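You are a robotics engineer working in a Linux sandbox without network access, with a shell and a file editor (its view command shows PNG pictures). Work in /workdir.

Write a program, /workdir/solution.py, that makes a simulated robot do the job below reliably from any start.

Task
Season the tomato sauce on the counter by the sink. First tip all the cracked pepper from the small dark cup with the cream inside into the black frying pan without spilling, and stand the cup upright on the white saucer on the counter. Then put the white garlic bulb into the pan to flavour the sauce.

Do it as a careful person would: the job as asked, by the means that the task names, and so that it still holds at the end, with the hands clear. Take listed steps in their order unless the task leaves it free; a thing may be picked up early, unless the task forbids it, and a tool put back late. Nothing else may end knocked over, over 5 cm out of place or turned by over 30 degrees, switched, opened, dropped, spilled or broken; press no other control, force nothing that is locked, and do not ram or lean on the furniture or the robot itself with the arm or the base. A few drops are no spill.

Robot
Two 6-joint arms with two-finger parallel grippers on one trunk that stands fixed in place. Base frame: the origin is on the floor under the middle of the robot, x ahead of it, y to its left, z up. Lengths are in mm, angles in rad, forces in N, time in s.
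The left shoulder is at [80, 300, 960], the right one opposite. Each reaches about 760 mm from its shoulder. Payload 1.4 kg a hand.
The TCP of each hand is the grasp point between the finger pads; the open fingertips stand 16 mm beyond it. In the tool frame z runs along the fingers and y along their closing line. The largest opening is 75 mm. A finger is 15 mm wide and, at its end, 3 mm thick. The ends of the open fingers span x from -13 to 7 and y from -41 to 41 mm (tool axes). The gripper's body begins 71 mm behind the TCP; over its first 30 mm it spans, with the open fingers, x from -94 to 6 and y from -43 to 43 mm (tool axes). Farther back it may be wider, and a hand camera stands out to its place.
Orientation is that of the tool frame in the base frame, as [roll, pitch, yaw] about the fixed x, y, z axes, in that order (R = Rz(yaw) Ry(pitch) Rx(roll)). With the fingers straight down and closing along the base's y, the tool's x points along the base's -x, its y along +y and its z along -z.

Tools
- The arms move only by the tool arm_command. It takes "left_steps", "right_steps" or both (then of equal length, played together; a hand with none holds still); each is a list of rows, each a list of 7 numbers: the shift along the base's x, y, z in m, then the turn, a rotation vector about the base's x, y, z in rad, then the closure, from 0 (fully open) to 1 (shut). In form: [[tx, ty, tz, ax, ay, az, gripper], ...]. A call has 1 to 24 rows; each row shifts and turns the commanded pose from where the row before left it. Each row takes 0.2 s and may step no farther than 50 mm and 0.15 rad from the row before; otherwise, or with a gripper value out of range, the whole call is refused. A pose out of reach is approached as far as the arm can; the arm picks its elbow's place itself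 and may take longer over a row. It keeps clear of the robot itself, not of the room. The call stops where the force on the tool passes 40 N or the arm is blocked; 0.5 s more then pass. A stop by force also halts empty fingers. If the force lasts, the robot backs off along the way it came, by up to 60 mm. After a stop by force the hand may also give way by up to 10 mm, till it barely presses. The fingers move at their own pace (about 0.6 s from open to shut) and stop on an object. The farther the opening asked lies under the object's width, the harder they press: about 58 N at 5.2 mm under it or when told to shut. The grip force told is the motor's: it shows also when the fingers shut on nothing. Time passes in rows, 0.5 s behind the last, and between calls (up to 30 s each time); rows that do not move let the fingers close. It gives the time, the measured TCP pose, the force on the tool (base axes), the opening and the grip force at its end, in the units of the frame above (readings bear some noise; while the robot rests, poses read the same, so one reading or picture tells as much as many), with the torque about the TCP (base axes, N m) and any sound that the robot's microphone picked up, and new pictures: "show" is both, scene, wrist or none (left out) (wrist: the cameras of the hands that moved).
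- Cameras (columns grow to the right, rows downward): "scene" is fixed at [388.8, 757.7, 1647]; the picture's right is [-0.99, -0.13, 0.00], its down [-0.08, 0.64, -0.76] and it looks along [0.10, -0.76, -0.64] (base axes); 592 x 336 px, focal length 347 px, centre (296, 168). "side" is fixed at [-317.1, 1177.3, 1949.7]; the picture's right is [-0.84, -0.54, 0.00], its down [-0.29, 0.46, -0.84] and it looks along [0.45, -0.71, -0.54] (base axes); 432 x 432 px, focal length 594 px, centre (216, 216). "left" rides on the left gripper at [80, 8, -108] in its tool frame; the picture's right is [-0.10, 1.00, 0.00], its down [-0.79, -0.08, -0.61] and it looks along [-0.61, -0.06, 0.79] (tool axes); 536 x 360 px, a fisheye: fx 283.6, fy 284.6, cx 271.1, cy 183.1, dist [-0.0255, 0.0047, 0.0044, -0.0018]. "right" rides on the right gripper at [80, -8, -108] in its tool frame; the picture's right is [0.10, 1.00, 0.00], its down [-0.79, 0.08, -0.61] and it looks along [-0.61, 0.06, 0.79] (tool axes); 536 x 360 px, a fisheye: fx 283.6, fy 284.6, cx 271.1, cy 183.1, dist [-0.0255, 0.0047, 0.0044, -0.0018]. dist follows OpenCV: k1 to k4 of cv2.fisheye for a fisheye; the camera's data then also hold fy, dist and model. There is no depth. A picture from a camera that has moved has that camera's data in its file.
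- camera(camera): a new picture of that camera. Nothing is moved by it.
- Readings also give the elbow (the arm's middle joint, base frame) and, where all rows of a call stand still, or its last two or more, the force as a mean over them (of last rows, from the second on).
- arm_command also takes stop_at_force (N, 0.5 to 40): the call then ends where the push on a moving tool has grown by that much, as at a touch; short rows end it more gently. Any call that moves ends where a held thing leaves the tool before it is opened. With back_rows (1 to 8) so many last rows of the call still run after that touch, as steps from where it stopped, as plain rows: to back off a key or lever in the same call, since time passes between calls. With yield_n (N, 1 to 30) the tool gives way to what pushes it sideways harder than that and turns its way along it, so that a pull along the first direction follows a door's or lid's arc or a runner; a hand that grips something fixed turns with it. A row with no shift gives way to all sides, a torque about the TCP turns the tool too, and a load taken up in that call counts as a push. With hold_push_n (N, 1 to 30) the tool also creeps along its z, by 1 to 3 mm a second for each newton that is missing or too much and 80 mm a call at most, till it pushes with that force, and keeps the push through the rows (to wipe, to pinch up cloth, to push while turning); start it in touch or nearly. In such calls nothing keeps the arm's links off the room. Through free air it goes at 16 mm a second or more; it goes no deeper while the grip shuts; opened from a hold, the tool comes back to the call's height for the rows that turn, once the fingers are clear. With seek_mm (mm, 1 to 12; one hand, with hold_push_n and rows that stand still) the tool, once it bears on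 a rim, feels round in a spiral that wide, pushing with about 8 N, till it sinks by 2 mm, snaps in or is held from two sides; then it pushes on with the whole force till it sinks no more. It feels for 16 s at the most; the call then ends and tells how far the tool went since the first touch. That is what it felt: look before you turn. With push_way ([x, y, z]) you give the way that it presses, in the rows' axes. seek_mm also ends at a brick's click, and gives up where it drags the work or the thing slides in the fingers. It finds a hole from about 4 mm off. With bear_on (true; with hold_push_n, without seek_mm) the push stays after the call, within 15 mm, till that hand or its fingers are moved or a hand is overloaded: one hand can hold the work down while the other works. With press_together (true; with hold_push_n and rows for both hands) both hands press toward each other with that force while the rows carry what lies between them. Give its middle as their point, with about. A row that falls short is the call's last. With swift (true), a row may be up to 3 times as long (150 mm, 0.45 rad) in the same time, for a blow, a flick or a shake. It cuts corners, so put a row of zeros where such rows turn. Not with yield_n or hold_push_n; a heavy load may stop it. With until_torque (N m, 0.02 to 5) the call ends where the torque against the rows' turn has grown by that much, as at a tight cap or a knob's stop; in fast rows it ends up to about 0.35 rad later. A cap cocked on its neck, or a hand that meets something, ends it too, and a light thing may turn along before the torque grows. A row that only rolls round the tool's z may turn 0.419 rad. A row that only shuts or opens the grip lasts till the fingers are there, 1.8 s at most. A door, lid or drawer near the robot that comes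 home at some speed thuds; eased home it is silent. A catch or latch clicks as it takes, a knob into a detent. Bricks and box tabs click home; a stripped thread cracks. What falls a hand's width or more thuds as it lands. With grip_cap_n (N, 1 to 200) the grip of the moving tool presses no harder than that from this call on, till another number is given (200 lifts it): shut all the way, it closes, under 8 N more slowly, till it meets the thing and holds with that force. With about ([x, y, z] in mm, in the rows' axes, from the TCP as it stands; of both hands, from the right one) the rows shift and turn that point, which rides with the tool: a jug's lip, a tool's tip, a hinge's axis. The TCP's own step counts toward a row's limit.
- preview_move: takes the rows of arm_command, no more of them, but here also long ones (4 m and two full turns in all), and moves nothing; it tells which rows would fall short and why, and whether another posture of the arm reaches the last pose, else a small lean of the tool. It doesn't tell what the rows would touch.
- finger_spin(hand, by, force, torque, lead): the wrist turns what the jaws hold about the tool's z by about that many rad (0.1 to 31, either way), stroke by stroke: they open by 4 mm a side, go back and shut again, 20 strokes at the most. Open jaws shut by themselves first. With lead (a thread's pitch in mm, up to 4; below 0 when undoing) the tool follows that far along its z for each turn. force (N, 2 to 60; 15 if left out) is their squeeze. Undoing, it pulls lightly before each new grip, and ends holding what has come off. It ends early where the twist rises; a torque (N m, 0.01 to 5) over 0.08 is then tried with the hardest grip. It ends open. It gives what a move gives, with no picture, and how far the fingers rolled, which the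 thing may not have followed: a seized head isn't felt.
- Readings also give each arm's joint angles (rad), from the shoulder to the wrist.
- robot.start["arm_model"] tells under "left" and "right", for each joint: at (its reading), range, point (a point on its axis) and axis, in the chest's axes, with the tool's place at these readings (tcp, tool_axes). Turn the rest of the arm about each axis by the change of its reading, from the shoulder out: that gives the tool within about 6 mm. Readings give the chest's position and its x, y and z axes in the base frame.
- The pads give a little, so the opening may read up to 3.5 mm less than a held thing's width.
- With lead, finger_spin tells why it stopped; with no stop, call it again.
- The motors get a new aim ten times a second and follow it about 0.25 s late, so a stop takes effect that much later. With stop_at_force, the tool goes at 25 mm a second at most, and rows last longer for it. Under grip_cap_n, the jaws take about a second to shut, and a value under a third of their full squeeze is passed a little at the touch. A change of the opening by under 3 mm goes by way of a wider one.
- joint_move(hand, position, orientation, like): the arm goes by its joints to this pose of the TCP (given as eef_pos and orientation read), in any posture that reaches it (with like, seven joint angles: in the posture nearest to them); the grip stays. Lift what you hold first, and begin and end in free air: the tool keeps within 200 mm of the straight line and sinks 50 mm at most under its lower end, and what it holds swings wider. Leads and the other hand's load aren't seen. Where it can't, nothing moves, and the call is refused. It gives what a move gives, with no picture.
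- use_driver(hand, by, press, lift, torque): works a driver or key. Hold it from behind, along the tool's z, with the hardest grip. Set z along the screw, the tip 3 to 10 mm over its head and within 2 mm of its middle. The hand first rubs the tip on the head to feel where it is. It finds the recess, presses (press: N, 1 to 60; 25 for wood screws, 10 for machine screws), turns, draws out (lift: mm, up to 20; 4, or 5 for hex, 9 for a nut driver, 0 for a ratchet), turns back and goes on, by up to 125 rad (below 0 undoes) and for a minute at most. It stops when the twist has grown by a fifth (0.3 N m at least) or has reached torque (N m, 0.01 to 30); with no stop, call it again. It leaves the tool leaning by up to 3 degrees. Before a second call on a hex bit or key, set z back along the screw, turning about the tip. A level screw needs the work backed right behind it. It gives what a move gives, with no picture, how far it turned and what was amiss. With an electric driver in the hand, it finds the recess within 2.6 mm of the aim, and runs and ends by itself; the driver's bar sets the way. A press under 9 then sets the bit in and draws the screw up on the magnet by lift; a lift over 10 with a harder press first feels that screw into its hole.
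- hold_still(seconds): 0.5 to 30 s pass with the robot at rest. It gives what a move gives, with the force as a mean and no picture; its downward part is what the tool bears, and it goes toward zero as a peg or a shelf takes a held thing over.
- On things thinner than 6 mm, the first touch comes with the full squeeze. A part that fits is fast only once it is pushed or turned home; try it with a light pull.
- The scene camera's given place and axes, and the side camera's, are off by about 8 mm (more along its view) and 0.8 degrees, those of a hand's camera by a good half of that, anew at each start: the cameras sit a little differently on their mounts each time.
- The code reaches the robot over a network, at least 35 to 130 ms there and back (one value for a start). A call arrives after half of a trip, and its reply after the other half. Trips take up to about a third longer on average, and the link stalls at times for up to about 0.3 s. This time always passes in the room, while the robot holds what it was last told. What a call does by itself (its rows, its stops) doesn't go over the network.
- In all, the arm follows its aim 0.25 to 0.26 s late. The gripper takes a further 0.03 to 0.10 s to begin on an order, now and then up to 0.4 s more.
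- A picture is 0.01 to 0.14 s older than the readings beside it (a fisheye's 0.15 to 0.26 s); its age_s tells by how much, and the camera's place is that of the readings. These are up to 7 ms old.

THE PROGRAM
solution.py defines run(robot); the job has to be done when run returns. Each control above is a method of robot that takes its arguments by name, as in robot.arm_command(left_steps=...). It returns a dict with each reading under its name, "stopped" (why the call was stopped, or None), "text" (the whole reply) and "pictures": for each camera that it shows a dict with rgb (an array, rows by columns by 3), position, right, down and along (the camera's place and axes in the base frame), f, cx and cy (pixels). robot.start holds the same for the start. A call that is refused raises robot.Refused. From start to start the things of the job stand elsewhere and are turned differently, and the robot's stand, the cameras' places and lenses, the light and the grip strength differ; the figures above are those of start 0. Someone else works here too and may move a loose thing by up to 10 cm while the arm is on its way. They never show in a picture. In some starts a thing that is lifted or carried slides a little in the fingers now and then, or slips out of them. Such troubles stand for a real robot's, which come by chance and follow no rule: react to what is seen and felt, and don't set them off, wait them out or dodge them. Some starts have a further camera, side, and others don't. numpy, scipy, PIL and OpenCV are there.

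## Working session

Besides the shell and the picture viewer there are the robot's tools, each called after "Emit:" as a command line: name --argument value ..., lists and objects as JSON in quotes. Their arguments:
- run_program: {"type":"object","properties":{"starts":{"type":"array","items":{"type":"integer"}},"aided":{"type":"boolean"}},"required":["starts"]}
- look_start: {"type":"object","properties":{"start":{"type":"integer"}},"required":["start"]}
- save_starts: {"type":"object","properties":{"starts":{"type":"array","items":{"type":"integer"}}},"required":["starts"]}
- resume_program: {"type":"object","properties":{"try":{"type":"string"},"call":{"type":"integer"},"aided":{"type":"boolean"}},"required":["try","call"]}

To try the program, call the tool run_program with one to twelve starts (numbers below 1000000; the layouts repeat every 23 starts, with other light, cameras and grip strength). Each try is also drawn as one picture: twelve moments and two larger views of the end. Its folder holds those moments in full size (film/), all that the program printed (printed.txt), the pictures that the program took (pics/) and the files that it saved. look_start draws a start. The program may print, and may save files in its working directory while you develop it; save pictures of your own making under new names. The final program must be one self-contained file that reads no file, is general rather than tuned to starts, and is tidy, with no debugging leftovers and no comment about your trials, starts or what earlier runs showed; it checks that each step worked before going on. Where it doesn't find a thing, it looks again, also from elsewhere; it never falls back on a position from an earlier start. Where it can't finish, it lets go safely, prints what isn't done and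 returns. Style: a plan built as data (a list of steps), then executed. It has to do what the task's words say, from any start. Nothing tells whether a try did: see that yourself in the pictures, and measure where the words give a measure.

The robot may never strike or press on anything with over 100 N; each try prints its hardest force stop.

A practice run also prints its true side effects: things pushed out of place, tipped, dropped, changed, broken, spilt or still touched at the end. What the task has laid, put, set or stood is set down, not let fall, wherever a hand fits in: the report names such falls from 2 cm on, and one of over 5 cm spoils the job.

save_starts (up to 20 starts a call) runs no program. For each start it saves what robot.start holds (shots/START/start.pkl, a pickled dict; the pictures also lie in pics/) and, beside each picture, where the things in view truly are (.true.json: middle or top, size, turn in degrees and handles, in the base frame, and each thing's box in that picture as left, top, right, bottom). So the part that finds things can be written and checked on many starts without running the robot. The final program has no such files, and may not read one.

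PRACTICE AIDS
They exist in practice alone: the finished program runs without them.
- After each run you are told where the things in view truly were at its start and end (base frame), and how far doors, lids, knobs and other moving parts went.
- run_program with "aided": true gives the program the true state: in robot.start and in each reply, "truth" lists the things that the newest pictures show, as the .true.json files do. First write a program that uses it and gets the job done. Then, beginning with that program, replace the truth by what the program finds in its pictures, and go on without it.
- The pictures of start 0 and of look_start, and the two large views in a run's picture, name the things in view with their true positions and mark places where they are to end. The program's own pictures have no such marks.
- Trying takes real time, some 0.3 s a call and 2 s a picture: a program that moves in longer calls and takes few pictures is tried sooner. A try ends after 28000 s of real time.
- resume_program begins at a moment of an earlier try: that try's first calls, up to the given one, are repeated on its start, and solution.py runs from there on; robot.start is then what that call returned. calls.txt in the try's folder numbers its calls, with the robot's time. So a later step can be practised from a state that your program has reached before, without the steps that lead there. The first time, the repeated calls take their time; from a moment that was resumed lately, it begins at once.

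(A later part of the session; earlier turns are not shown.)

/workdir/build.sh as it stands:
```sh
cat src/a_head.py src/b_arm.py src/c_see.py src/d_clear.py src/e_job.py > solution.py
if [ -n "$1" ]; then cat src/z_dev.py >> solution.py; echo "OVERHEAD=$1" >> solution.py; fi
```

```bash
cd /workdir && sh build.sh && wc solution.py && cat solution.py | head -520
```

```text
  976  5591 45548 solution.py
"""Season the sauce: tip the pepper into the pan, stand the cup on the saucer, add the garlic.

The left hand pinches the cup's wall (the cup is wider than the jaws open), the right
hand takes the garlic. Lengths are in mm and angles in rad, in the base frame.
"""
from collections import Counter, namedtuple
from contextlib import suppress
from copy import copy
from functools import partial
from itertools import product

import cv2
import numpy as np
from scipy.ndimage import map_coordinates
from scipy.optimize import least_squares
from scipy.spatial.transform import Rotation

COUNTER = 870.0
CUP_RADIUS, CUP_FOOT_RADIUS, CUP_HEIGHT, CUP_DEPTH = 38.5, 30.0, 51.0, 45.0
CUP_WALL_RADIUS, CUP_WALL_SLOPE = 34.0, 0.115
SAUCER_RADIUS, SAUCER_HEIGHT, SAUCER_WELL = 88.0, 25.0, 14.0
PAN_RADIUS, PAN_HEIGHT, PAN_FLOOR = 154.0, 62.0, 7.0
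SAUCE_RADIUS, SAUCE_LEVEL = 120.0, 14.0
GARLIC_RADIUS, GARLIC_WAIST = 27.5, 21.0
SPONGE_RADIUS, SPONGE_HEIGHT = 52.0, 32.0

FULL_GAP = 75.0
PINCH_GAP, PINCH_DEPTH = 40.0, 16.0
POUR_TILTS = np.linspace(0.1, 2.15, 14)
HOLDING_TILT, EMPTYING_TILT = 1.25, 1.92
CARRY_CLEARANCE, POUR_CLEARANCE = 45.0, 25.0

UP = np.array([0.0, 0.0, 1.0])


class Setback(Exception):
    """A step did not work; the plan may go back and try again."""


def turn(vector):
    return Rotation.from_rotvec(vector).as_matrix()


def turn_between(start, end):
    return Rotation.from_matrix(end @ start.T).as_rotvec()


def turn_onto(start, end):
    """The smallest turn that takes one unit vector to another."""
    axis = np.cross(start, end)
    size = np.linalg.norm(axis) + 1e-12
    return turn(axis / size * np.arctan2(size, start @ end))


def unit(vector):
    return vector / np.linalg.norm(vector, axis=-1, keepdims=True)


def at_height(point, height):
    """The point over `point` that lies `height` above the counter."""
    return np.array([point[0], point[1], COUNTER + height])


def apart(a, b):
    """Level distance between two points."""
    return float(np.hypot(a[0] - b[0], a[1] - b[1]))


def ahead(heading):
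    return np.array([np.cos(heading), np.sin(heading), 0.0])


def tool_axes(heading, lean, bank=0.0):
    """Fingers down, leant forward by `lean`, banked about the forward line, facing `heading`."""
    return turn(heading * UP) @ turn([bank, 0, 0]) @ turn([0, -lean, 0]) @ np.diag([-1.0, 1.0, -1.0])


# ---------------------------------------------------------------- arms

class Arm:
    """One arm: its kinematics, its last readings and the pose it is told to hold."""

    JOINT_MARGIN = 0.14
    LEAST_ELBOW_BEND = 0.7

    def __init__(self, robot, hand):
        self.robot, self.hand = robot, hand
        model = robot.start["arm_model"][hand]
        chest, chest_axes = np.array(robot.start["chest position"]), np.array(robot.start["chest axes"])
        self.zero = np.array(model["at"])
        self.pivots = np.array(model["point"]) @ chest_axes + chest
        self.joint_axes = np.array(model["axis"]) @ chest_axes
        self.zero_tcp = np.array(model["tcp"]) @ chest_axes + chest
        self.zero_axes = (np.array(model["tool_axes"]) @ chest_axes).T
        limits = np.array(model["range"])
        self.free = limits[:, 1] > limits[:, 0]
        self.low = limits[:, 0] + self.JOINT_MARGIN * self.free
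        self.high = limits[:, 1] - self.JOINT_MARGIN * self.free
        self.low[3] = self.LEAST_ELBOW_BEND
        self.read(robot.start)
        self.aim, self.aim_axes = self.tcp, self.axes
        self.closure = 0.0
        self.load = None

    def read(self, reply):
        self.tcp = np.array(reply[f"{self.hand}_eef_pos"], float)
        self.axes = Rotation.from_euler("xyz", reply[f"{self.hand}_orientation"]).as_matrix()
        self.joints = np.array(reply[f"{self.hand}_joint angles"], float)
        self.gap = reply[f"{self.hand}_finger_gap"]

    def heading_to(self, point):
        return np.arctan2(point[1] - self.pivots[0, 1], point[0] - self.pivots[0, 0])

    def forward(self, joints):
        """TCP, tool axes, and a point on and the direction of each joint's axis."""
        axes, shift = np.eye(3), np.zeros(3)
        pivots, directions = [], []
        turns = turn(self.joint_axes * (joints - self.zero)[:, None])
        for pivot, direction, own in zip(self.pivots, self.joint_axes, turns):
            pivots.append(axes @ pivot + shift)
            directions.append(axes @ direction)
            shift = shift + axes @ (pivot - own @ pivot)
            axes = axes @ own
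        return axes @ self.zero_tcp + shift, axes @ self.zero_axes, np.array(pivots), np.array(directions)

    def nearest(self, tcp, axes, joints):
        """The joints, TCP and tool axes that come closest to a pose, position before orientation."""
        lever = 40.0
        joints = np.clip(joints, self.low, self.high)
        for _ in range(40):
            now, now_axes, pivots, directions = self.forward(joints)
            error = np.r_[tcp - now, lever * turn_between(now_axes, axes)]
            jacobian = np.vstack([np.cross(directions, now - pivots).T, lever * directions.T])
            for _ in range(3):
                step = np.linalg.solve(jacobian.T @ jacobian + 30.0 * np.eye(7), jacobian.T @ error)
                stuck = ((joints <= self.low) & (step < 0)) | ((joints >= self.high) & (step > 0))
                if not stuck.any():
                    break
                jacobian[:, stuck] = 0.0
            size = np.abs(step).max()
            if size < 2e-4:
                break
            joints = np.clip(joints + step * min(1.0, 0.3 / size), self.low, self.high)
        return (joints, *self.forward(joints)[:2])

    def reaches(self, tcp, axes):
        _, got, got_axes = self.nearest(tcp, axes, self.zero)
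        return np.linalg.norm(got - tcp) < 1.0 and np.linalg.norm(turn_between(got_axes, axes)) < 0.01

    def send(self, rows):
        """Play rows; raise a Setback if the arm is stopped or loses what it holds."""
        for first in range(0, len(rows), 24):
            part = np.array(rows[first:first + 24], float)
            steps = [[*(row[:3] / 1000.0).tolist(), *row[3:].tolist(), self.closure] for row in part]
            reply = self.robot.arm_command(**{f"{self.hand}_steps": steps})
            self.read(reply)
            for row in part:
                self.aim, self.aim_axes = self.aim + row[:3], turn(row[3:]) @ self.aim_axes
            fell_short = "out of reach" in reply["text"]
            wanted = self.aim
            if reply["stopped"] or fell_short:
                self.aim, self.aim_axes = self.tcp, self.axes
            if self.load and (self.gap < 1.5 or "left the tool" in (reply["stopped"] or "")):
                lost, self.load = self.load, None
                raise Setback(f"the {lost} slipped out of the fingers")
            if reply["stopped"]:
                raise Setback(f"the {self.hand} arm was stopped: {reply['stopped']}")
            if fell_short and np.linalg.norm(wanted - self.tcp) > 35.0:
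                raise Setback(f"the {self.hand} arm fell short of its aim")

    def follow(self, poses, pace=35.0, turn_pace=0.12, rest=0):
        """Go through poses in rows of at most `pace` mm and `turn_pace` rad, keeping within reach."""
        rows, joints = [], self.joints
        start, start_axes = last, last_axes = self.aim, self.aim_axes
        for end, end_axes in poses:
            swing = turn_between(start_axes, end_axes)
            count = int(max(np.linalg.norm(end - start) / pace, np.linalg.norm(swing) / turn_pace)) + 1
            for share in np.arange(1, count + 1) / count:
                wanted = start + share * (end - start), turn(share * swing) @ start_axes
                before, (joints, tcp, axes) = joints, self.nearest(*wanted, joints)
                row = np.r_[tcp - last, turn_between(last_axes, axes)]
                pieces = 1 + int(max(np.linalg.norm(row[:3]) / 48.0, np.linalg.norm(row[3:]) / 0.145,
                                     np.abs(joints - before).max() / 0.2))
                rows += [row / pieces] * pieces
                last, last_axes = tcp, axes
            start, start_axes = end, end_axes
        self.send(rows + [np.zeros(6)] * rest)

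    def go(self, tcp, axes, **how):
        self.follow([(tcp, axes)], **how)

    def shift(self, by, **how):
        self.go(self.aim + by, self.aim_axes, **how)

    def travel(self, tcp, axes):
        """Go to a pose and come to rest there, coming down late so that a load clears what lies between."""
        over = self.aim + 0.8 * (tcp - self.aim)
        over[2] = max(tcp[2], min(self.aim[2], tcp[2] + 50.0))
        self.follow([(over, axes), (tcp, axes)], pace=28.0 if self.load else 35.0, rest=2)

    def settle(self, tcp):
        """Move the aim until the soft joints have brought the tool to `tcp`; gives how far off it still is."""
        for _ in range(3):
            miss = tcp - self.tcp
            size = np.linalg.norm(miss)
            if size < 3.0 or np.linalg.norm(self.aim - self.tcp) > 22.0:
                break
            self.shift(miss * min(0.85, 10.0 / size))
        return np.linalg.norm(tcp - self.tcp)

    def ease(self):
        """Take the aim back over the tool, so that it no longer presses sideways on anything."""
        if apart(self.aim, self.tcp) > 8.0:
            self.shift((self.tcp - self.aim) * [1.0, 1.0, 0.0])

    def rise_to(self, level, pace=20.0):
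        """Go straight up until the TCP reads at least `level`."""
        for _ in range(3):
            if self.tcp[2] >= level - 3.0:
                break
            self.shift((level + 5.0 - self.tcp[2]) * UP, pace=pace)

    def lower(self, tcp, axes):
        """Bring the held thing down towards `tcp`, and on until it stops sinking."""
        self.go(tcp + 18.0 * UP, axes, pace=15.0)
        stalls = 0
        for _ in range(18):
            before = self.tcp[2]
            self.shift(np.r_[0.5 * (tcp - self.tcp)[:2], -5.0])
            stalls = stalls + 1 if before - self.tcp[2] < 1.8 else 0
            if stalls >= (2 if self.tcp[2] < tcp[2] + 12.0 else 3):
                return
        raise Setback(f"nothing was felt under the {self.load}")

    def set_gap(self, gap):
        """Ask for an opening; the fingers go there during the next move."""
        self.closure = float(max(0.0, 1.0 - gap / FULL_GAP))
        self.load = None

    def grip(self, gap):
        self.set_gap(gap)
        self.wait(5)

    def wait(self, rows):
        self.send([np.zeros(6)] * rows)


# ---------------------------------------------------------------- seeing

# A tint is the least red value and the ranges of green and blue as shares of red.
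WHITE = (110, (0.86, 1.12), (0.62, 1.15))
CREAM = (60, (0.64, 0.91), (0.35, 0.72))
IVORY = (75, (0.72, 1.02), (0.53, 1.0))
TOMATO = (60, (0.0, 0.85), (0.0, 0.55))
GREEN = (35, (1.14, 3.0), (0.6, 1.15))
WOOD = (65, (0.48, 0.7), (0.1, 0.37))

WORK_AREA = (240.0, 900.0), (-520.0, 520.0)


class View:
    """A hand camera's picture, and which parts of it are clear of things known to be in the way."""

    def __init__(self, picture, tcp):
        self.picture, self.tcp = picture, tcp
        self.eye = np.array(picture["position"], float)
        self.frame = np.array([picture["right"], picture["down"], picture["along"]], float)
        self.rgb = cv2.GaussianBlur(np.asarray(picture["rgb"], np.float32), (0, 0), 0.8)
        self.clear = np.ones(self.rgb.shape[:2], np.uint8)

    def tilted(self, tilt):
        """The same picture, had the hand leant by these angles about x and y beyond its reading."""
        other, lean = copy(self), turn([*tilt, 0.0]).T
        other.eye, other.frame = self.tcp + (self.eye - self.tcp) @ lean, self.frame @ lean
        return other

    def hide(self, solid):
        hull = cv2.convexHull(self.project(solid).astype(np.int32))
        cv2.fillConvexPoly(self.clear, hull, 0)
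        cv2.polylines(self.clear, [hull], True, 0, 20)

    def project(self, points):
        lens = self.picture
        x, y, z = np.moveaxis((points - self.eye) @ self.frame.T, -1, 0)
        aside = np.hypot(x, y) + 1e-9
        angle = np.arctan2(aside, z)
        scale = angle * np.polyval([*lens["dist"][::-1], 1.0], angle ** 2) / aside
        return np.stack([lens["cx"] + lens["f"] * x * scale, lens["cy"] + lens["fy"] * y * scale], -1)

    def shaded(self, mixes):
        return [self.rgb @ np.array(mix, np.float32) for mix in mixes]

    def tinted(self, tint):
        least, greens, blues = tint
        red, green, blue = np.moveaxis(self.rgb, -1, 0)
        return ((red > least) & (green >= greens[0] * red) & (green <= greens[1] * red)
                & (blue >= blues[0] * red) & (blue <= blues[1] * red)).astype(np.uint8)


def sample(image, pixels, order=0):
    return map_coordinates(image, [pixels[..., 1], pixels[..., 0]], order=order)


def circle(count):
    angles = np.linspace(0.0, 2 * np.pi, count, endpoint=False)
    return np.stack([np.cos(angles), np.sin(angles), 0 * angles], -1)


def cup_outline(centre, eye, ring):
    """The rounded lip: its lower edge on the near side, its top on the far side."""
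    return centre + CUP_RADIUS * ring + 1.3 * (ring * unit(centre - eye)).sum(-1, keepdims=True) * UP


def saucer_outline(centre, eye, ring):
    return centre + SAUCER_RADIUS * ring


def sauce_outline(centre, eye, ring):
    """The edge of the sauce, and the pan's rim where that hides it."""
    rim = centre + (PAN_HEIGHT - SAUCE_LEVEL) * UP
    sight = centre + SAUCE_RADIUS * ring - eye
    spoke = eye + sight * (rim - eye)[..., 2:] / sight[..., 2:] - rim
    return rim + spoke * np.minimum(1.0, (PAN_RADIUS - 3.0) / np.linalg.norm(spoke, axis=-1, keepdims=True))


def garlic_outline(centre, eye, ring):
    """The silhouette of a flattened ball."""
    sight = unit(centre - eye)
    across = unit(np.cross(sight, UP) + 1e-9)
    tall = np.sqrt(GARLIC_WAIST ** 2 + (GARLIC_RADIUS ** 2 - GARLIC_WAIST ** 2) * sight[..., 2:] ** 2)
    return centre + GARLIC_RADIUS * ring[:, :1] * across + tall * ring[:, 1:2] * np.cross(across, sight)


# Going outward across at least `share` of the outline, one of the `shades` (mixes of red, green and blue) drops by 1.
Looks = namedtuple("Looks", "outline radius height farthest tint shades share")
LOOKS = {
    "cup": Looks(cup_outline, CUP_RADIUS, CUP_HEIGHT, 700.0, CREAM, [(0.033, 0, 0), (0.12, -0.13, 0)], 0.55),
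    "saucer": Looks(saucer_outline, SAUCER_RADIUS, SAUCER_HEIGHT, 580.0, WHITE, [(0.017, 0, 0.017)], 0.45),
    "pan": Looks(sauce_outline, SAUCE_RADIUS, SAUCE_LEVEL, 680.0, TOMATO, [(0.033, 0, 0)], 0.45),
    "garlic": Looks(garlic_outline, GARLIC_RADIUS, GARLIC_WAIST, 620.0, IVORY, [(0, 0, 0.055)], 0.5),
}
HEIGHT_DOUBT, TILT_DOUBT = 10.0, 0.04


def candidates(view, looks, count=6):
    """Guesses (centre and tilt) at which the outline has the right tint inside it and a drop in shade across it."""
    tinted, shades = view.tinted(looks.tint), view.shaded(looks.shades)
    xs, ys = np.meshgrid(*(np.arange(*span, looks.radius / 9.0) for span in WORK_AREA))
    grid = np.stack([xs, ys, np.full_like(xs, COUNTER + looks.height)], -1).reshape(-1, 1, 3)
    grid = grid[np.linalg.norm(grid - view.eye, axis=-1)[:, 0] < looks.farthest]
    guesses, scores, middles = [], [], []
    for nod, rise in product(np.linspace(-0.12, 0.12, 5), (-12.0, 2.0, 16.0, 30.0)):
        tilt = nod * unit(view.frame[0, :2])
        leant, centres = view.tilted(tilt), grid + rise * UP
        centres = centres[sample(tinted, leant.project(centres + 0.6 * looks.radius * circle(3))).any(1)]
        edge = leant.project(looks.outline(centres, leant.eye, circle(20)))
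        inner, outer = (edge + share * (edge - edge.mean(1, keepdims=True)) for share in (-0.14, 0.16))
        shown = sample(view.clear, inner) & sample(view.clear, outer)
        fitting = shown & sample(tinted, inner) & (drop(shades, inner, outer) > 1.3)
        guesses.append(np.c_[centres[:, 0], np.tile(tilt, (len(centres), 1))])
        scores.append(fitting.sum(1) / (shown.sum(1) + 4.0))
        middles.append(np.c_[edge.mean(1), np.ptp(edge, axis=1).max(1) / 2])
    guesses, scores, middles = map(np.concatenate, (guesses, scores, middles))
    for _ in range(count):
        if not (scores > 0.4).any():
            return
        middle = middles[scores.argmax()]
        near = np.linalg.norm(middles - middle, axis=1) < 0.7 * middle[2]
        yield guesses[near & (scores > scores.max() - 0.03)].mean(0)
        scores[near] = 0.0


def drop(shades, inner, outer):
    return np.max([sample(shade, inner, 1) - sample(shade, outer, 1) for shade in shades], axis=0)


def find_edges(view, shades, pixels, span):
    """Along each normal of a closed curve: the normal, where the shade drops most, by how much, and if that shows."""
    along = unit(np.roll(pixels, -1, 0) - np.roll(pixels, 1, 0))
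    normals = along[:, ::-1] * [1.0, -1.0]
    normals *= np.sign((normals * (pixels - pixels.mean(0))).sum())
    outward = normals[:, None]
    line = pixels[:, None] + np.arange(-span, span + 0.1, 0.25)[:, None] * outward
    drops = drop(shades, line - 1.5 * outward, line + 1.5 * outward) * sample(view.clear, line + 2.5 * outward)
    shown = (sample(view.clear, pixels + 3.0 * normals) & sample(view.clear, pixels - 3.0 * normals)) > 0
    return normals, line[np.arange(len(line)), drops.argmax(1)], drops.max(1), shown


def fit_outline(view, looks, guess):
    """Change centre and tilt until the outline lies on edges; also gives the share of the outline that does."""
    def drawn(at):
        leant = view.tilted(at[3:])
        return leant.project(looks.outline(at[:3], leant.eye, ring))

    def misses(at):
        return ((drawn(at) - edges) * normals).sum(1) / slack

    def doubts(at):
        return np.r_[(at[2] - COUNTER - looks.height) / HEIGHT_DOUBT, at[3:] / TILT_DOUBT]

    def misfit(at):
        return np.r_[sharp * np.arctan(misses(at)), doubts(at)]

    ring, shades = circle(60), view.shaded(looks.shades)
    size = np.ptp(drawn(guess), axis=0).min() / 2
    slack = 0.8 + 0.015 * size
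    for span in (2.0 + 0.22 * size, 2.0 + 0.1 * size, 2.0 + 0.05 * size):
        normals, edges, drops, shown = find_edges(view, shades, drawn(guess), span)
        sharp = shown & (drops > 1.0)
        guess = least_squares(misfit, guess, x_scale=[1, 1, 1, 0.01, 0.01], max_nfev=20).x
    pixels = drawn(guess)
    inside = sample(view.tinted(looks.tint), pixels - 0.25 * (pixels - pixels.mean(0))) > 0
    share = (sharp & inside & (np.abs(misses(guess)) < 1.5)).sum() / (shown.sum() + 8.0)
    credible = np.abs(doubts(guess)).max() < 5.0 and np.linalg.norm(guess[:3] - view.eye) < looks.farthest
    return guess, share if credible else 0.0


def find(view, name, possible):
    """Where the thing is, and the view with its tilt put right; None if the thing is not seen."""
    looks = LOOKS[name]
    best, best_share = None, looks.share
    for start in candidates(view, looks):
        guess, share = fit_outline(view, looks, start)
        if share > best_share and possible(guess[:3]):
            best, best_share = (guess[:3], view.tilted(guess[3:])), share
    return best


def find_sponge(view, rim):
    """The middle of the sponge's green top; None if it does not lie near the cup."""
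    xs, ys = np.meshgrid(*2 * [np.arange(-260.0, 260.0, 4.0)])
    cells = rim + np.stack([xs, ys, np.full_like(xs, SPONGE_HEIGHT - CUP_HEIGHT)], -1)
    green = cv2.erode(sample(view.tinted(GREEN), view.project(cells)), np.ones((3, 3), np.uint8))
    patch = cells[green > 0]
    if len(patch) < 25 or np.ptp(patch, axis=0).max() > 3.0 * SPONGE_RADIUS:
        return None
    return (patch.min(0) + patch.max(0)) / 2


def find_wall(view, bulb):
    """The foot of the wooden wall to the right of the garlic; None if there is none near."""
    line = bulb + np.arange(0.0, 260.0, 4.0)[:, None] * [0.0, -1.0, 0.0] - GARLIC_WAIST * UP
    wooden = np.convolve(sample(view.tinted(WOOD), view.project(line)), np.ones(10), "valid") >= 9
    return line[wooden.argmax()] if wooden.any() else None


NEIGHBOURS = {"cup": ("sponge", find_sponge), "garlic": ("wall", find_wall)}


def pepper_share(view, rim):
    """How much of the cup's floor, as far as it shows, is covered with dark grains."""
    floor = rim - CUP_DEPTH * UP + (np.arange(3.0, 22.0, 1.5)[:, None, None] * circle(90)).reshape(-1, 3)
    through = view.eye + (floor - view.eye) * (rim[2] - view.eye[2]) / (floor[0, 2] - view.eye[2])
    pixels = view.project(floor[np.linalg.norm(through - rim, axis=1) < CUP_WALL_RADIUS - 3.0])
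    red = view.rgb[..., 0]
    lining = np.median(sample(red, view.project(rim + (CUP_WALL_RADIUS - 3.0) * circle(60))))
    grains = (red < 0.42 * lining) & (red < 0.94 * cv2.morphologyEx(red, cv2.MORPH_CLOSE, np.ones((7, 7), np.uint8)))
    return sample(grains * view.clear, pixels).sum() / (len(pixels) + 50.0)


# The middle of the cup's rim and the direction of its axis, in the frame of the tool that pinches it.
Hold = namedtuple("Hold", "rim axis")


def find_hold(view, tcp, axes, guess):
    """How the cup sits in the fingers, from the line between its dark wall and cream lip; None if it is not there."""
    def changed(by):
        return Hold(guess.rim + by[..., :3], turn(by[..., 3:]) @ guess.axis)

    def merit(changes):
        hold = changed(changes)
        rim, axis = (tcp + hold.rim @ axes.T)[:, None], (hold.axis @ axes.T)[:, None]
        aside = unit(np.cross(axis, view.eye - rim))
        ring = np.cos(angles) * np.cross(aside, axis) + np.sin(angles) * aside
        lip, wall = (view.project(rim + CUP_RADIUS * ring - depth * axis) for depth in (1.7, 3.3))
        beside = view.project(rim + (CUP_RADIUS + 3.0) * ring[:, -1:] + np.linspace(-4, 2, 4)[:, None] * axis)
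        step = np.clip(sample(shade, lip, 1) - sample(shade, wall, 1), 0.0, 1.5)
        return (step * (0.5 + 0.5 * sample(cream, lip, 1))).mean(1) - 0.3 * sample(cream, beside, 1).max(1)

    shade = np.log(view.rgb[..., 0] + 10.0)
    cream = cv2.GaussianBlur(view.tinted(CREAM).astype(np.float32), (0, 0), 1.0)
    angles = np.linspace(-0.7, 1.35, 24)[:, None]
    spread = np.array([10.0, 3.0, 10.0, 0.1, 0.2, 0.1])
    noise = np.random.default_rng(0).normal(size=(6000, 6))
    changes = noise * spread
    for _ in range(6):
        best = changes[np.argsort(0.01 * ((changes / spread) ** 2).sum(1) - merit(changes))[:40]]
        changes = best.mean(0) + 1.3 * noise[:1000] @ np.linalg.cholesky(np.cov(best.T) + 1e-9 * np.eye(6)).T
    return changed(best[0]) if merit(best[:1])[0] > 0.45 else None


def cup_solid(hold):
    """Points on the pinched cup in the tool frame."""
    ring = circle(16) @ turn_onto(UP, hold.axis).T
    return np.r_[hold.rim + CUP_RADIUS * ring, hold.rim - CUP_HEIGHT * hold.axis + CUP_FOOT_RADIUS * ring]


def finger_solids(gap):
    """Corners of the two fingers in the tool frame."""
    corners = np.array([(x, gap / 2 + y, z) for z, xs, thick in ((16, (-13, 7), 3), (-28, (-32, 7), 14), (-71, (-94, 7), 23))
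                        for x in xs for y in (0, thick)], float)
    return [corners, corners * [1, -1, 1]]


# ---------------------------------------------------------------- choosing poses

def hand_spheres(gap):
    """The fingers, gripper body, wrist and hand camera as spheres (x, y, z, radius) in the tool frame."""
    half = gap / 2
    finger = [(3, half, 12, 4), (-9, half, 12, 4), (1, half + 3, -8, 6), (-14, half + 3, -8, 6),
              (-1, half + 7, -28, 8), (-24, half + 7, -28, 8), (-4, half + 12, -55, 11),
              (-40, half + 12, -55, 11), (-84, half + 12, -62, 11), (-84, 33, -90, 11), (-4, 33, -90, 11)]
    body = [(-44, 0, -130, 35), (-44, 0, -180, 38), (-105, 0, -170, 38), (-44, 0, -240, 45),
            (20, 0, -128, 9), (45, 0, -124, 9), (66, 0, -120, 9), (87, 0, -117, 22)]
    return np.array(finger + [(x, -y, z, r) for x, y, z, r in finger] + body, float)


def off_disc(points, centre, radius, height):
    """Distance of points from an upright cylinder that stands on the counter."""
    out = np.hypot(*(points - centre)[:, :2].T) - radius
```

```bash
cd /workdir && sed -n 520,980p solution.py
```

```text
    out = np.hypot(*(points - centre)[:, :2].T) - radius
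    over = points[:, 2] - COUNTER - height
    return np.hypot(np.maximum(out, 0), np.maximum(over, 0)) + np.minimum(np.maximum(out, over), 0)


def off_pan(points, centre, inside):
    """Distance of points from the pan; for a hand that works inside it, from its sloping wall."""
    if not inside:
        return off_disc(points, centre, PAN_RADIUS, PAN_HEIGHT)
    out = np.hypot(*(points - centre)[:, :2].T)
    slope = unit(np.array([PAN_RADIUS - SAUCE_RADIUS, PAN_HEIGHT - PAN_FLOOR]))
    inward = (SAUCE_RADIUS - out) * slope[1] + (points[:, 2] - COUNTER - PAN_FLOOR) * slope[0]
    return np.maximum(off_disc(points, centre, PAN_RADIUS, PAN_HEIGHT), inward)


def clearance(tcp, axes, gap, places):
    """How far the hand stays from the things around it, and its camera from the counter."""
    spheres = hand_spheres(gap)
    points, radii = tcp + spheres[:, :3] @ axes.T, spheres[:, 3]
    distances = {
        "pan": lambda place: off_pan(points, place, apart(tcp, place) < SAUCE_RADIUS),
        "saucer": lambda place: off_disc(points, place, SAUCER_RADIUS, SAUCER_HEIGHT),
        "sponge": lambda place: off_disc(points, place, SPONGE_RADIUS, SPONGE_HEIGHT),
        "cup": lambda place: off_disc(points, place, CUP_RADIUS, place[2] - COUNTER),
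        "wall": lambda place: points[:, 1] - place[1] - 4.0,
    }
    gaps = [(distances[name](place) - radii).min() for name, place in places.items() if name in distances]
    return min(gaps + [points[-1, 2] - radii[-1] - COUNTER])


# A pose to work in, the pose above it from which to look first, and how little it is liked.
Reach = namedtuple("Reach", "tcp axes hover hover_axes cost")


def best_reach(arm, options, gap, places):
    """The option that the arm can take with the most room, less its own cost."""
    def merit(pair):
        room, option = pair
        return min(room, 20.0) + 3.0 * min(room, 6.0) - option.cost

    rooms = [(clearance(option.tcp, option.axes, gap, places), option) for option in options]
    for room, option in sorted(rooms, key=merit, reverse=True):
        if room > -12.0 and arm.reaches(option.tcp, option.axes) and arm.reaches(option.hover, option.hover_axes):
            return option
    raise Setback(f"the {arm.hand} hand cannot reach there")


def cup_pinches(arm, rim):
    """Pinches on the left side of the cup's wall, the pads lying along its slope."""
    for swing in np.arange(-0.75, 0.76, 0.15):
        heading = arm.heading_to(rim) + swing
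        tcp = rim + CUP_WALL_RADIUS * ahead(heading + np.pi / 2) + 4.0 * ahead(heading) - PINCH_DEPTH * UP
        hover = tcp + 75.0 * UP - 35.0 * ahead(heading)
        for lean in np.arange(0.62, 1.2, 0.04):
            cost = 8.0 * abs(swing) + 20.0 * abs(lean - 0.78)
            axes = tool_axes(heading, lean, -CUP_WALL_SLOPE)
            yield Reach(tcp, axes, hover, axes, cost)


def upright_axes(hold, heading):
    """The tool axes that keep the pinched cup upright while the fingers face `heading`."""
    axes = tool_axes(0.0, 0.78)
    axes = turn_onto(axes @ hold.axis, UP) @ axes
    return turn((heading - np.arctan2(-axes[0, 1], axes[1, 1])) * UP) @ axes


def cup_stands(hold, arm, saucer):
    """Ways to stand the cup in the saucer's well, a little short because the hand creeps on at the touch."""
    outward = arm.heading_to(saucer)
    rim = saucer + (SAUCER_WELL - SAUCER_HEIGHT + CUP_HEIGHT) * UP - 5.0 * ahead(outward)
    for swing in np.arange(-0.6, 0.61, 0.15):
        for tilt in np.arange(-0.3, 0.31, 0.1):
            axes = turn(tilt * ahead(outward + np.pi / 2)) @ upright_axes(hold, outward + swing)
            tcp = rim - axes @ hold.rim
            yield Reach(tcp, axes, tcp + 50.0 * UP - 25.0 * ahead(outward), axes, 8.0 * abs(swing) + 100.0 * abs(tilt))


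def peering_pose(arm, place, distance):
    """A pose from which the hand's camera looks down on a place, as steeply as the arm allows."""
    def pose(lean):
        axes = tool_axes(arm.heading_to(place), lean)
        return place - axes @ [15.0, 0.0, distance], axes

    return pose(0.06 + next((lean for lean in np.arange(0.1, 0.7, 0.04) if arm.reaches(*pose(lean))), 0.7))


def garlic_grasps(wall, arm, bulb):
    """Grasps round the bulb's waist; beside the pan or the wall, only a turned or banked hand has room."""
    outward = arm.heading_to(bulb)
    hover = bulb + 75.0 * UP - 25.0 * ahead(outward)
    if wall is not None:
        hover[1] = max(hover[1], wall[1] + 95.0)
    for swing, lean, bank in product(np.arange(-1.8, 1.21, 0.15), np.arange(0.1, 0.95, 0.07), np.arange(-2, 3) * 0.12):
        axes = tool_axes(outward + swing, lean, bank)
        tcp = bulb + UP + axes @ [2.0, 0.0, -30.0 * abs(bank)]
        hover_axes = tool_axes(outward + np.clip(swing, -0.15, 0.3), max(lean, 0.45))
        yield Reach(tcp, axes, hover, hover_axes, 7.0 * abs(swing) + 15.0 * abs(lean - 0.42) + 35.0 * abs(bank))


def garlic_rests(arm, pan):
    """Ways to set the bulb down in the sauce, on this side of the pepper in its middle."""
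    outward = arm.heading_to(pan)
    picked_lean = np.arccos(-arm.axes[2, 2])
    for short in (0.0, 15.0, 30.0, 45.0, 60.0, 75.0):
        tcp = at_height(pan, SAUCE_LEVEL + GARLIC_WAIST) - short * ahead(outward)
        hover = tcp + 85.0 * UP - 25.0 * ahead(outward)
        for lean in np.arange(0.1, 0.95, 0.05):
            axes = tool_axes(outward, lean)
            yield Reach(tcp, axes, hover, axes, 0.2 * abs(short - 45.0) + 10.0 * abs(lean - picked_lean))


def pouring_path(arm, hold, pan):
    """Poses that tip the cup away from the pinch, from upright to past level, its lip over the pan's middle."""
    spheres = hand_spheres(arm.gap)
    away = np.array([0.0, -1.0, 0.0])

    def posture(free):
        joints = arm.zero.copy()
        joints[arm.free] = free
        return arm.forward(joints)

    def misfit(free, tilt, before, stiffness):
        floor = COUNTER + PAN_HEIGHT + np.interp(tilt, [0.4, HOLDING_TILT], [CARRY_CLEARANCE, POUR_CLEARANCE])
        tcp, axes, pivots, _ = posture(free)
        rim, axis = tcp + axes @ hold.rim, axes @ hold.axis
        downhill = unit(axis[2] * axis - UP + 0.02 * axes @ away)
        lip = rim + CUP_RADIUS * downhill
        heel = rim - CUP_HEIGHT * axis + CUP_FOOT_RADIUS * downhill
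        lows = np.r_[tcp[2] + spheres[:, :3] @ axes[2] - spheres[:, 3], pivots[4:, 2] - 40.0, lip[2], heel[2]]
        return np.r_[600.0 * (np.arccos(np.clip(axis[2], -1, 1)) - tilt),
                     (0.1 + 0.6 * min(1.0, tilt / 0.9) ** 2) * (lip + 15.0 * away - pan)[:2],
                     0.25 * (lip[2] - floor),
                     3.0 * np.minimum(lows - floor, 0.0),
                     25.0 * (axes.T @ downhill - away),
                     stiffness * (free - before)]

    bounds = arm.low[arm.free], arm.high[arm.free]
    free = np.array([-arm.heading_to(pan) - 0.1, 0.8, 1.7, -1.2, 0.9, -1.8])
    path = []
    for tilt in POUR_TILTS[::-1]:
        free = least_squares(misfit, free, bounds=bounds, args=(tilt, free, 40.0 if path else 3.0), max_nfev=40).x
        path.append(posture(free)[:2])
    return path[::-1]



# ---------------------------------------------------------------- the job

SAG = 12.0 * UP

# The TCP's height from which a hand with this load passes over everything on the counter.
SAFE_LEVEL = {None: COUNTER + 125.0, "garlic": COUNTER + 130.0, "cup": COUNTER + 150.0}

# Poses from which a hand's camera overlooks the counter: TCP, heading and lean.
LOOKOUTS = {
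    "left": [((340, 250, 1090), -0.2, 0.45), ((470, 180, 1090), -0.2, 0.65),
             ((300, 300, 1060), 0.15, 0.2), ((460, 320, 1080), 0.15, 0.6), ((350, 110, 1080), -0.5, 0.25)],
    "right": [((330, -220, 1090), 0.15, 0.55), ((440, -150, 1100), 0.25, 0.6),
              ((300, -210, 1060), 0.0, 0.2), ((440, -200, 1090), -0.15, 0.45)],
}

PEPPER_IN = "the pepper is in the pan"
CUP_STOOD = "the cup stands on the saucer"
GARLIC_IN = "the garlic is in the pan"
GOALS = PEPPER_IN, CUP_STOOD, GARLIC_IN
CUP_HELD, GARLIC_HELD = "the cup is held", "the garlic is held"
SAUCER_FOUND, PAN_FOUND = "the saucer is found", "the pan is found"


class Job:
    """What is known of the room, what is done, and the steps that the plan is made of."""

    def __init__(self, robot):
        self.robot = robot
        self.arms = {hand: Arm(robot, hand) for hand in ("left", "right")}
        self.left, self.right = self.arms["left"], self.arms["right"]
        self.places = {}
        self.times_missed = Counter()
        self.picked_at = {}
        self.hold = None
        self.done = set()

    def facts(self):
        held = {f"the {arm.load} is held" for arm in self.arms.values() if arm.load}
        return self.done | held | {f"the {name} is found" for name in self.places}

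    def view(self, arm):
        """A new picture from the hand's camera; it also shows whether the cup has slid in the fingers."""
        view = View(self.robot.camera(camera=arm.hand)["pictures"][arm.hand], arm.tcp)
        solids = finger_solids(arm.gap)
        if arm.load == "cup":
            self.hold = find_hold(view, arm.tcp, arm.axes, self.hold) or self.hold
            solids.append(cup_solid(self.hold))
        for solid in solids:
            view.hide(arm.tcp + solid @ arm.axes.T)
        if arm.load == "garlic":
            view.hide(garlic_outline(arm.tcp, view.eye, circle(16)))
        return view

    def possible(self, name, place):
        """A thing stays near where it was last seen, and the garlic is not a part of the crockery."""
        if name in self.places and apart(place, self.places[name]) > 160.0:
            return False
        crockery = [other for other in ("cup", "saucer") if other in self.places and name == "garlic"]
        return all(apart(place, self.places[other]) > LOOKS[other].radius + GARLIC_RADIUS for other in crockery)

    def note(self, view, name):
        """Remember where the thing and its neighbour are; gives the view put right by the thing, if that is seen."""
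        found = find(view, name, partial(self.possible, name))
        if found is None:
            return None
        self.places[name], view = found
        if name == "cup":
            view.hide(cup_solid(Hold(self.places[name], UP)))
        if name in NEIGHBOURS:
            neighbour, finder = NEIGHBOURS[name]
            beside = finder(view, self.places[name])
            if beside is not None:
                self.places[neighbour] = beside
        return view

    def expect(self, arm, name):
        if not self.note(self.view(arm), name):
            del self.places[name]
            self.times_missed[name] += 1
            raise Setback(f"the {name} is not seen where it was expected")

    def to_lookout(self, arm, index=0):
        lookouts = LOOKOUTS[arm.hand]
        tcp, heading, lean = lookouts[index % len(lookouts)]
        if np.linalg.norm(arm.aim - tcp) > 5.0:
            arm.rise_to(SAFE_LEVEL[arm.load], pace=35.0)
            arm.go(np.array(tcp, float), tool_axes(heading, lean), rest=2)

    def locate(self, hand, *names):
        """Find things afresh: from this hand's lookouts, then from those of the other hand if it is empty."""
        missing = list(names)
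        first = sum(self.times_missed[name] for name in names)
        for name in names:
            self.places.pop(name, None)
        helpers = [arm for arm in self.arms.values() if arm.hand != hand and not arm.load]
        for arm in [self.arms[hand], *helpers]:
            for index in range(len(LOOKOUTS[arm.hand])):
                self.to_lookout(arm, first + index)
                view = self.view(arm)
                for name in missing:
                    view = self.note(view, name) or view
                missing = [name for name in missing if name not in self.places]
                if not missing:
                    break
            self.to_lookout(arm)
            if not missing:
                return
        raise Setback(f"the {' and the '.join(missing)} cannot be found")

    def hover(self, arm, name, options, gap):
        """Hover by the thing until it is seen where it was expected; gives the way down to it."""
        level = COUNTER + LOOKS[name].height
        for _ in range(4):
            expected = np.r_[self.places[name][:2], max(self.places[name][2], level)]
            around = {other: place for other, place in self.places.items() if other != (arm.load or name)}
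            reach = best_reach(arm, options(arm, expected), gap, around)
            arm.travel(reach.hover, reach.hover_axes)
            self.expect(arm, name)
            moved = self.places[name] - expected
            if apart(self.places[name], expected) < 25.0 and -18.0 < self.places[name][2] - level < 35.0:
                return reach._replace(tcp=reach.tcp + moved, hover=reach.hover + moved)
        raise Setback(f"the {name} is not seen twice in one place")

    def take(self, arm, name, options, gap, widths):
        """Close the fingers on the thing and make sure by their opening that they have it."""
        arm.set_gap(gap)
        reach = self.picked_at[name] = self.hover(arm, name, options, gap)
        above = reach.tcp + 45.0 * UP + 0.15 * (reach.hover - reach.tcp) * [1.0, 1.0, 0.0]
        arm.follow([(stop, reach.axes) for stop in (arm.aim, above, reach.tcp)], pace=15.0)
        if arm.settle(reach.tcp) > 12.0:
            raise Setback(f"the fingers do not get down to the {name}")
        arm.grip(0.0)
        if not widths[0] < arm.gap < widths[1]:
            raise Setback(f"the fingers missed the {name}")
        arm.load = name

    def lift(self, arm, hanging):
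        """Raise a load that hangs so far below the TCP until it clears the pan's rim."""
        arm.ease()
        height = PAN_HEIGHT + CARRY_CLEARANCE + hanging
        back = -30.0 * ahead(arm.heading_to(arm.tcp))
        stops = arm.aim + 35.0 * UP, at_height(arm.aim + back, height) + SAG
        arm.follow([(stop, arm.aim_axes) for stop in stops], pace=18.0, rest=1)
        arm.rise_to(COUNTER + height)

    def set_down(self, arm, reach):
        """Lower the load until it rests, let go of it and come up."""
        arm.lower(reach.tcp, reach.axes)
        name, place = arm.load, arm.tcp
        self.places[name] = place + arm.axes @ self.hold.rim if name == "cup" else place
        arm.grip(arm.gap + 25.0)
        arm.go(arm.tcp + 65.0 * UP - 10.0 * ahead(arm.heading_to(place)), reach.axes, pace=18.0)

    def pinch_depth(self):
        """Look how far the TCP lies below the rim of the pinched cup."""
        self.view(self.left)
        return self.hold.rim @ self.hold.axis

    def pick_cup(self):
        arm = self.left
        self.take(arm, "cup", cup_pinches, PINCH_GAP, (2.0, 22.0))
        self.hold = Hold(arm.axes.T @ (self.places["cup"] - arm.tcp), arm.axes.T @ UP)
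        depth = self.pinch_depth()
        if depth < 3.0:
            arm.load = None
            raise Setback("the fingers have only the cup's lip")
        self.lift(arm, CUP_HEIGHT - depth)
        if self.pinch_depth() < 0.0:
            self.put_back("left")
            raise Setback("the cup slid down to the fingertips")

    def pour(self):
        arm, pan = self.left, self.places["pan"]
        path = [(tcp + SAG, axes) for tcp, axes in pouring_path(arm, self.hold, pan)]
        brink = int(np.searchsorted(POUR_TILTS, HOLDING_TILT))
        arm.travel(*path[0])
        arm.follow(path[1:brink], pace=25.0, rest=1)
        if not self.note(self.view(self.right), "pan") or apart(self.places["pan"], pan) > 35.0:
            arm.follow(path[brink - 2::-1], pace=25.0)
            raise Setback("the pan is not seen under the cup")
        arm.follow(path[brink:], pace=20.0, turn_pace=0.035, rest=4)
        reached = np.arccos((arm.axes @ self.hold.axis)[2])
        if reached > EMPTYING_TILT:
            self.done.add(PEPPER_IN)
        arm.follow(path[-2::-1])
        if PEPPER_IN not in self.done:
            raise Setback("the cup did not tip far enough")

    def stand_cup(self):
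        arm, saucer = self.left, self.places["saucer"]
        heading = arm.heading_to(saucer)
        beside = at_height(saucer, 170.0) - 70.0 * ahead(heading) - 40.0 * ahead(heading + np.pi / 2)
        arm.go(beside, upright_axes(self.hold, heading), rest=2)
        self.expect(arm, "saucer")
        self.set_down(arm, self.hover(arm, "saucer", partial(cup_stands, self.hold), PINCH_GAP))

    def check_cup(self):
        """Look into the cup from above: it has to be empty and upright near the saucer's middle."""
        arm = self.left
        arm.set_gap(FULL_GAP)
        for distance in (80.0, 115.0):
            arm.go(*peering_pose(arm, self.places["cup"], distance), rest=2)
            view = self.note(self.view(arm), "cup")
            if view and pepper_share(view, self.places["cup"]) > 0.15:
                self.done.discard(PEPPER_IN)
                raise Setback("some pepper is left in the cup")
            if view and self.note(view, "saucer"):
                break
        else:
            self.locate("left", "cup", "saucer")
        if apart(self.places["cup"], self.places["saucer"]) > 28.0:
            raise Setback("the cup stands off the saucer's middle")
        self.done.add(CUP_STOOD)

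    def pick_garlic(self):
        self.take(self.right, "garlic", partial(garlic_grasps, self.places.get("wall")), FULL_GAP, (35.0, 68.0))
        self.lift(self.right, GARLIC_WAIST)

    def add_garlic(self):
        self.set_down(self.right, self.hover(self.right, "pan", garlic_rests, FULL_GAP))

    def check_garlic(self):
        """Look at the bulb and the pan together, from just above them or else from farther off."""
        arm = self.right
        arm.go(*peering_pose(arm, self.places["garlic"], 110.0), rest=2)
        view = self.note(self.view(arm), "pan")
        if not (view and self.note(view, "garlic")):
            self.locate("right", "pan", "garlic")
        if apart(self.places["garlic"], self.places["pan"]) > SAUCE_RADIUS:
            raise Setback("the garlic does not lie in the sauce")
        self.done.add(GARLIC_IN)

    def clear(self, hand):
        self.to_lookout(self.arms[hand])

    def regroup(self):
        """After a setback: free any empty fingers and come straight up."""
        for arm in self.arms.values():
            with suppress(Setback):
                if not arm.load and arm.closure == 1.0:
                    arm.grip(arm.gap + 25.0)
                arm.ease()
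                arm.rise_to(SAFE_LEVEL[arm.load])
            if not arm.load:
                arm.set_gap(FULL_GAP)

    def put_back(self, hand):
        """Set whatever the hand still holds down where it was picked up."""
        arm = self.arms[hand]
        if arm.load:
            reach = self.picked_at[arm.load]
            if arm.load == "cup":
                reach = reach._replace(tcp=self.places["cup"] - reach.axes @ self.hold.rim)
            arm.travel(reach.hover, reach.axes)
            self.set_down(arm, reach)


# ---------------------------------------------------------------- the plan

# A step is skipped while any fact in `unless` holds, so after a setback the plan can be run again from its top.
Step = namedtuple("Step", "name action arguments unless")

PLAN = [
    Step("find the cup and the saucer", Job.locate, ("left", "cup", "saucer"), {CUP_HELD, CUP_STOOD}),
    Step("find the pan", Job.locate, ("right", "pan"), {CUP_HELD, CUP_STOOD}),
    Step("pick up the cup", Job.pick_cup, (), {CUP_HELD, CUP_STOOD}),
    Step("find the pan again", Job.locate, ("right", "pan"), {PEPPER_IN}),
    Step("tip the pepper into the pan", Job.pour, (), {PEPPER_IN}),
    Step("find the saucer again", Job.locate, ("left", "saucer"), {SAUCER_FOUND, CUP_STOOD}),
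    Step("stand the cup on the saucer", Job.stand_cup, (), {CUP_STOOD}),
    Step("check the cup", Job.check_cup, (), {CUP_STOOD}),
    Step("take the left hand clear", Job.clear, ("left",), set()),
    Step("find the pan and the garlic", Job.locate, ("right", "pan", "garlic"), {GARLIC_HELD, GARLIC_IN}),
    Step("pick up the garlic", Job.pick_garlic, (), {GARLIC_HELD, GARLIC_IN}),
    Step("find the pan again", Job.locate, ("right", "pan"), {PAN_FOUND, GARLIC_IN}),
    Step("put the garlic into the pan", Job.add_garlic, (), {GARLIC_IN}),
    Step("check the garlic", Job.check_garlic, (), {GARLIC_IN}),
    Step("take the right hand clear", Job.clear, ("right",), set()),
]

WAY_OUT = [
    Step("put the cup back", Job.put_back, ("left",), set()),
    Step("take the left hand clear", Job.clear, ("left",), set()),
    Step("put the garlic back", Job.put_back, ("right",), set()),
    Step("take the right hand clear", Job.clear, ("right",), set()),
]

ATTEMPTS = 8


def execute(job, steps):
    """Take the steps in order; tells whether all of them worked."""
    for step in steps:
        if step.unless & job.facts():
            continue
        try:
            step.action(job, *step.arguments)
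        except (Setback, job.robot.Refused) as trouble:
            print(f"Could not {step.name}: {trouble}.")
            job.regroup()
            return False
    return True


def run(robot):
    job = Job(robot)
    if not any(execute(job, PLAN) for _ in range(ATTEMPTS)):
        for step in WAY_OUT:
            execute(job, [step])
    for goal in GOALS:
        print(f"{'Done' if goal in job.done else 'NOT done'}: {goal}.")
```

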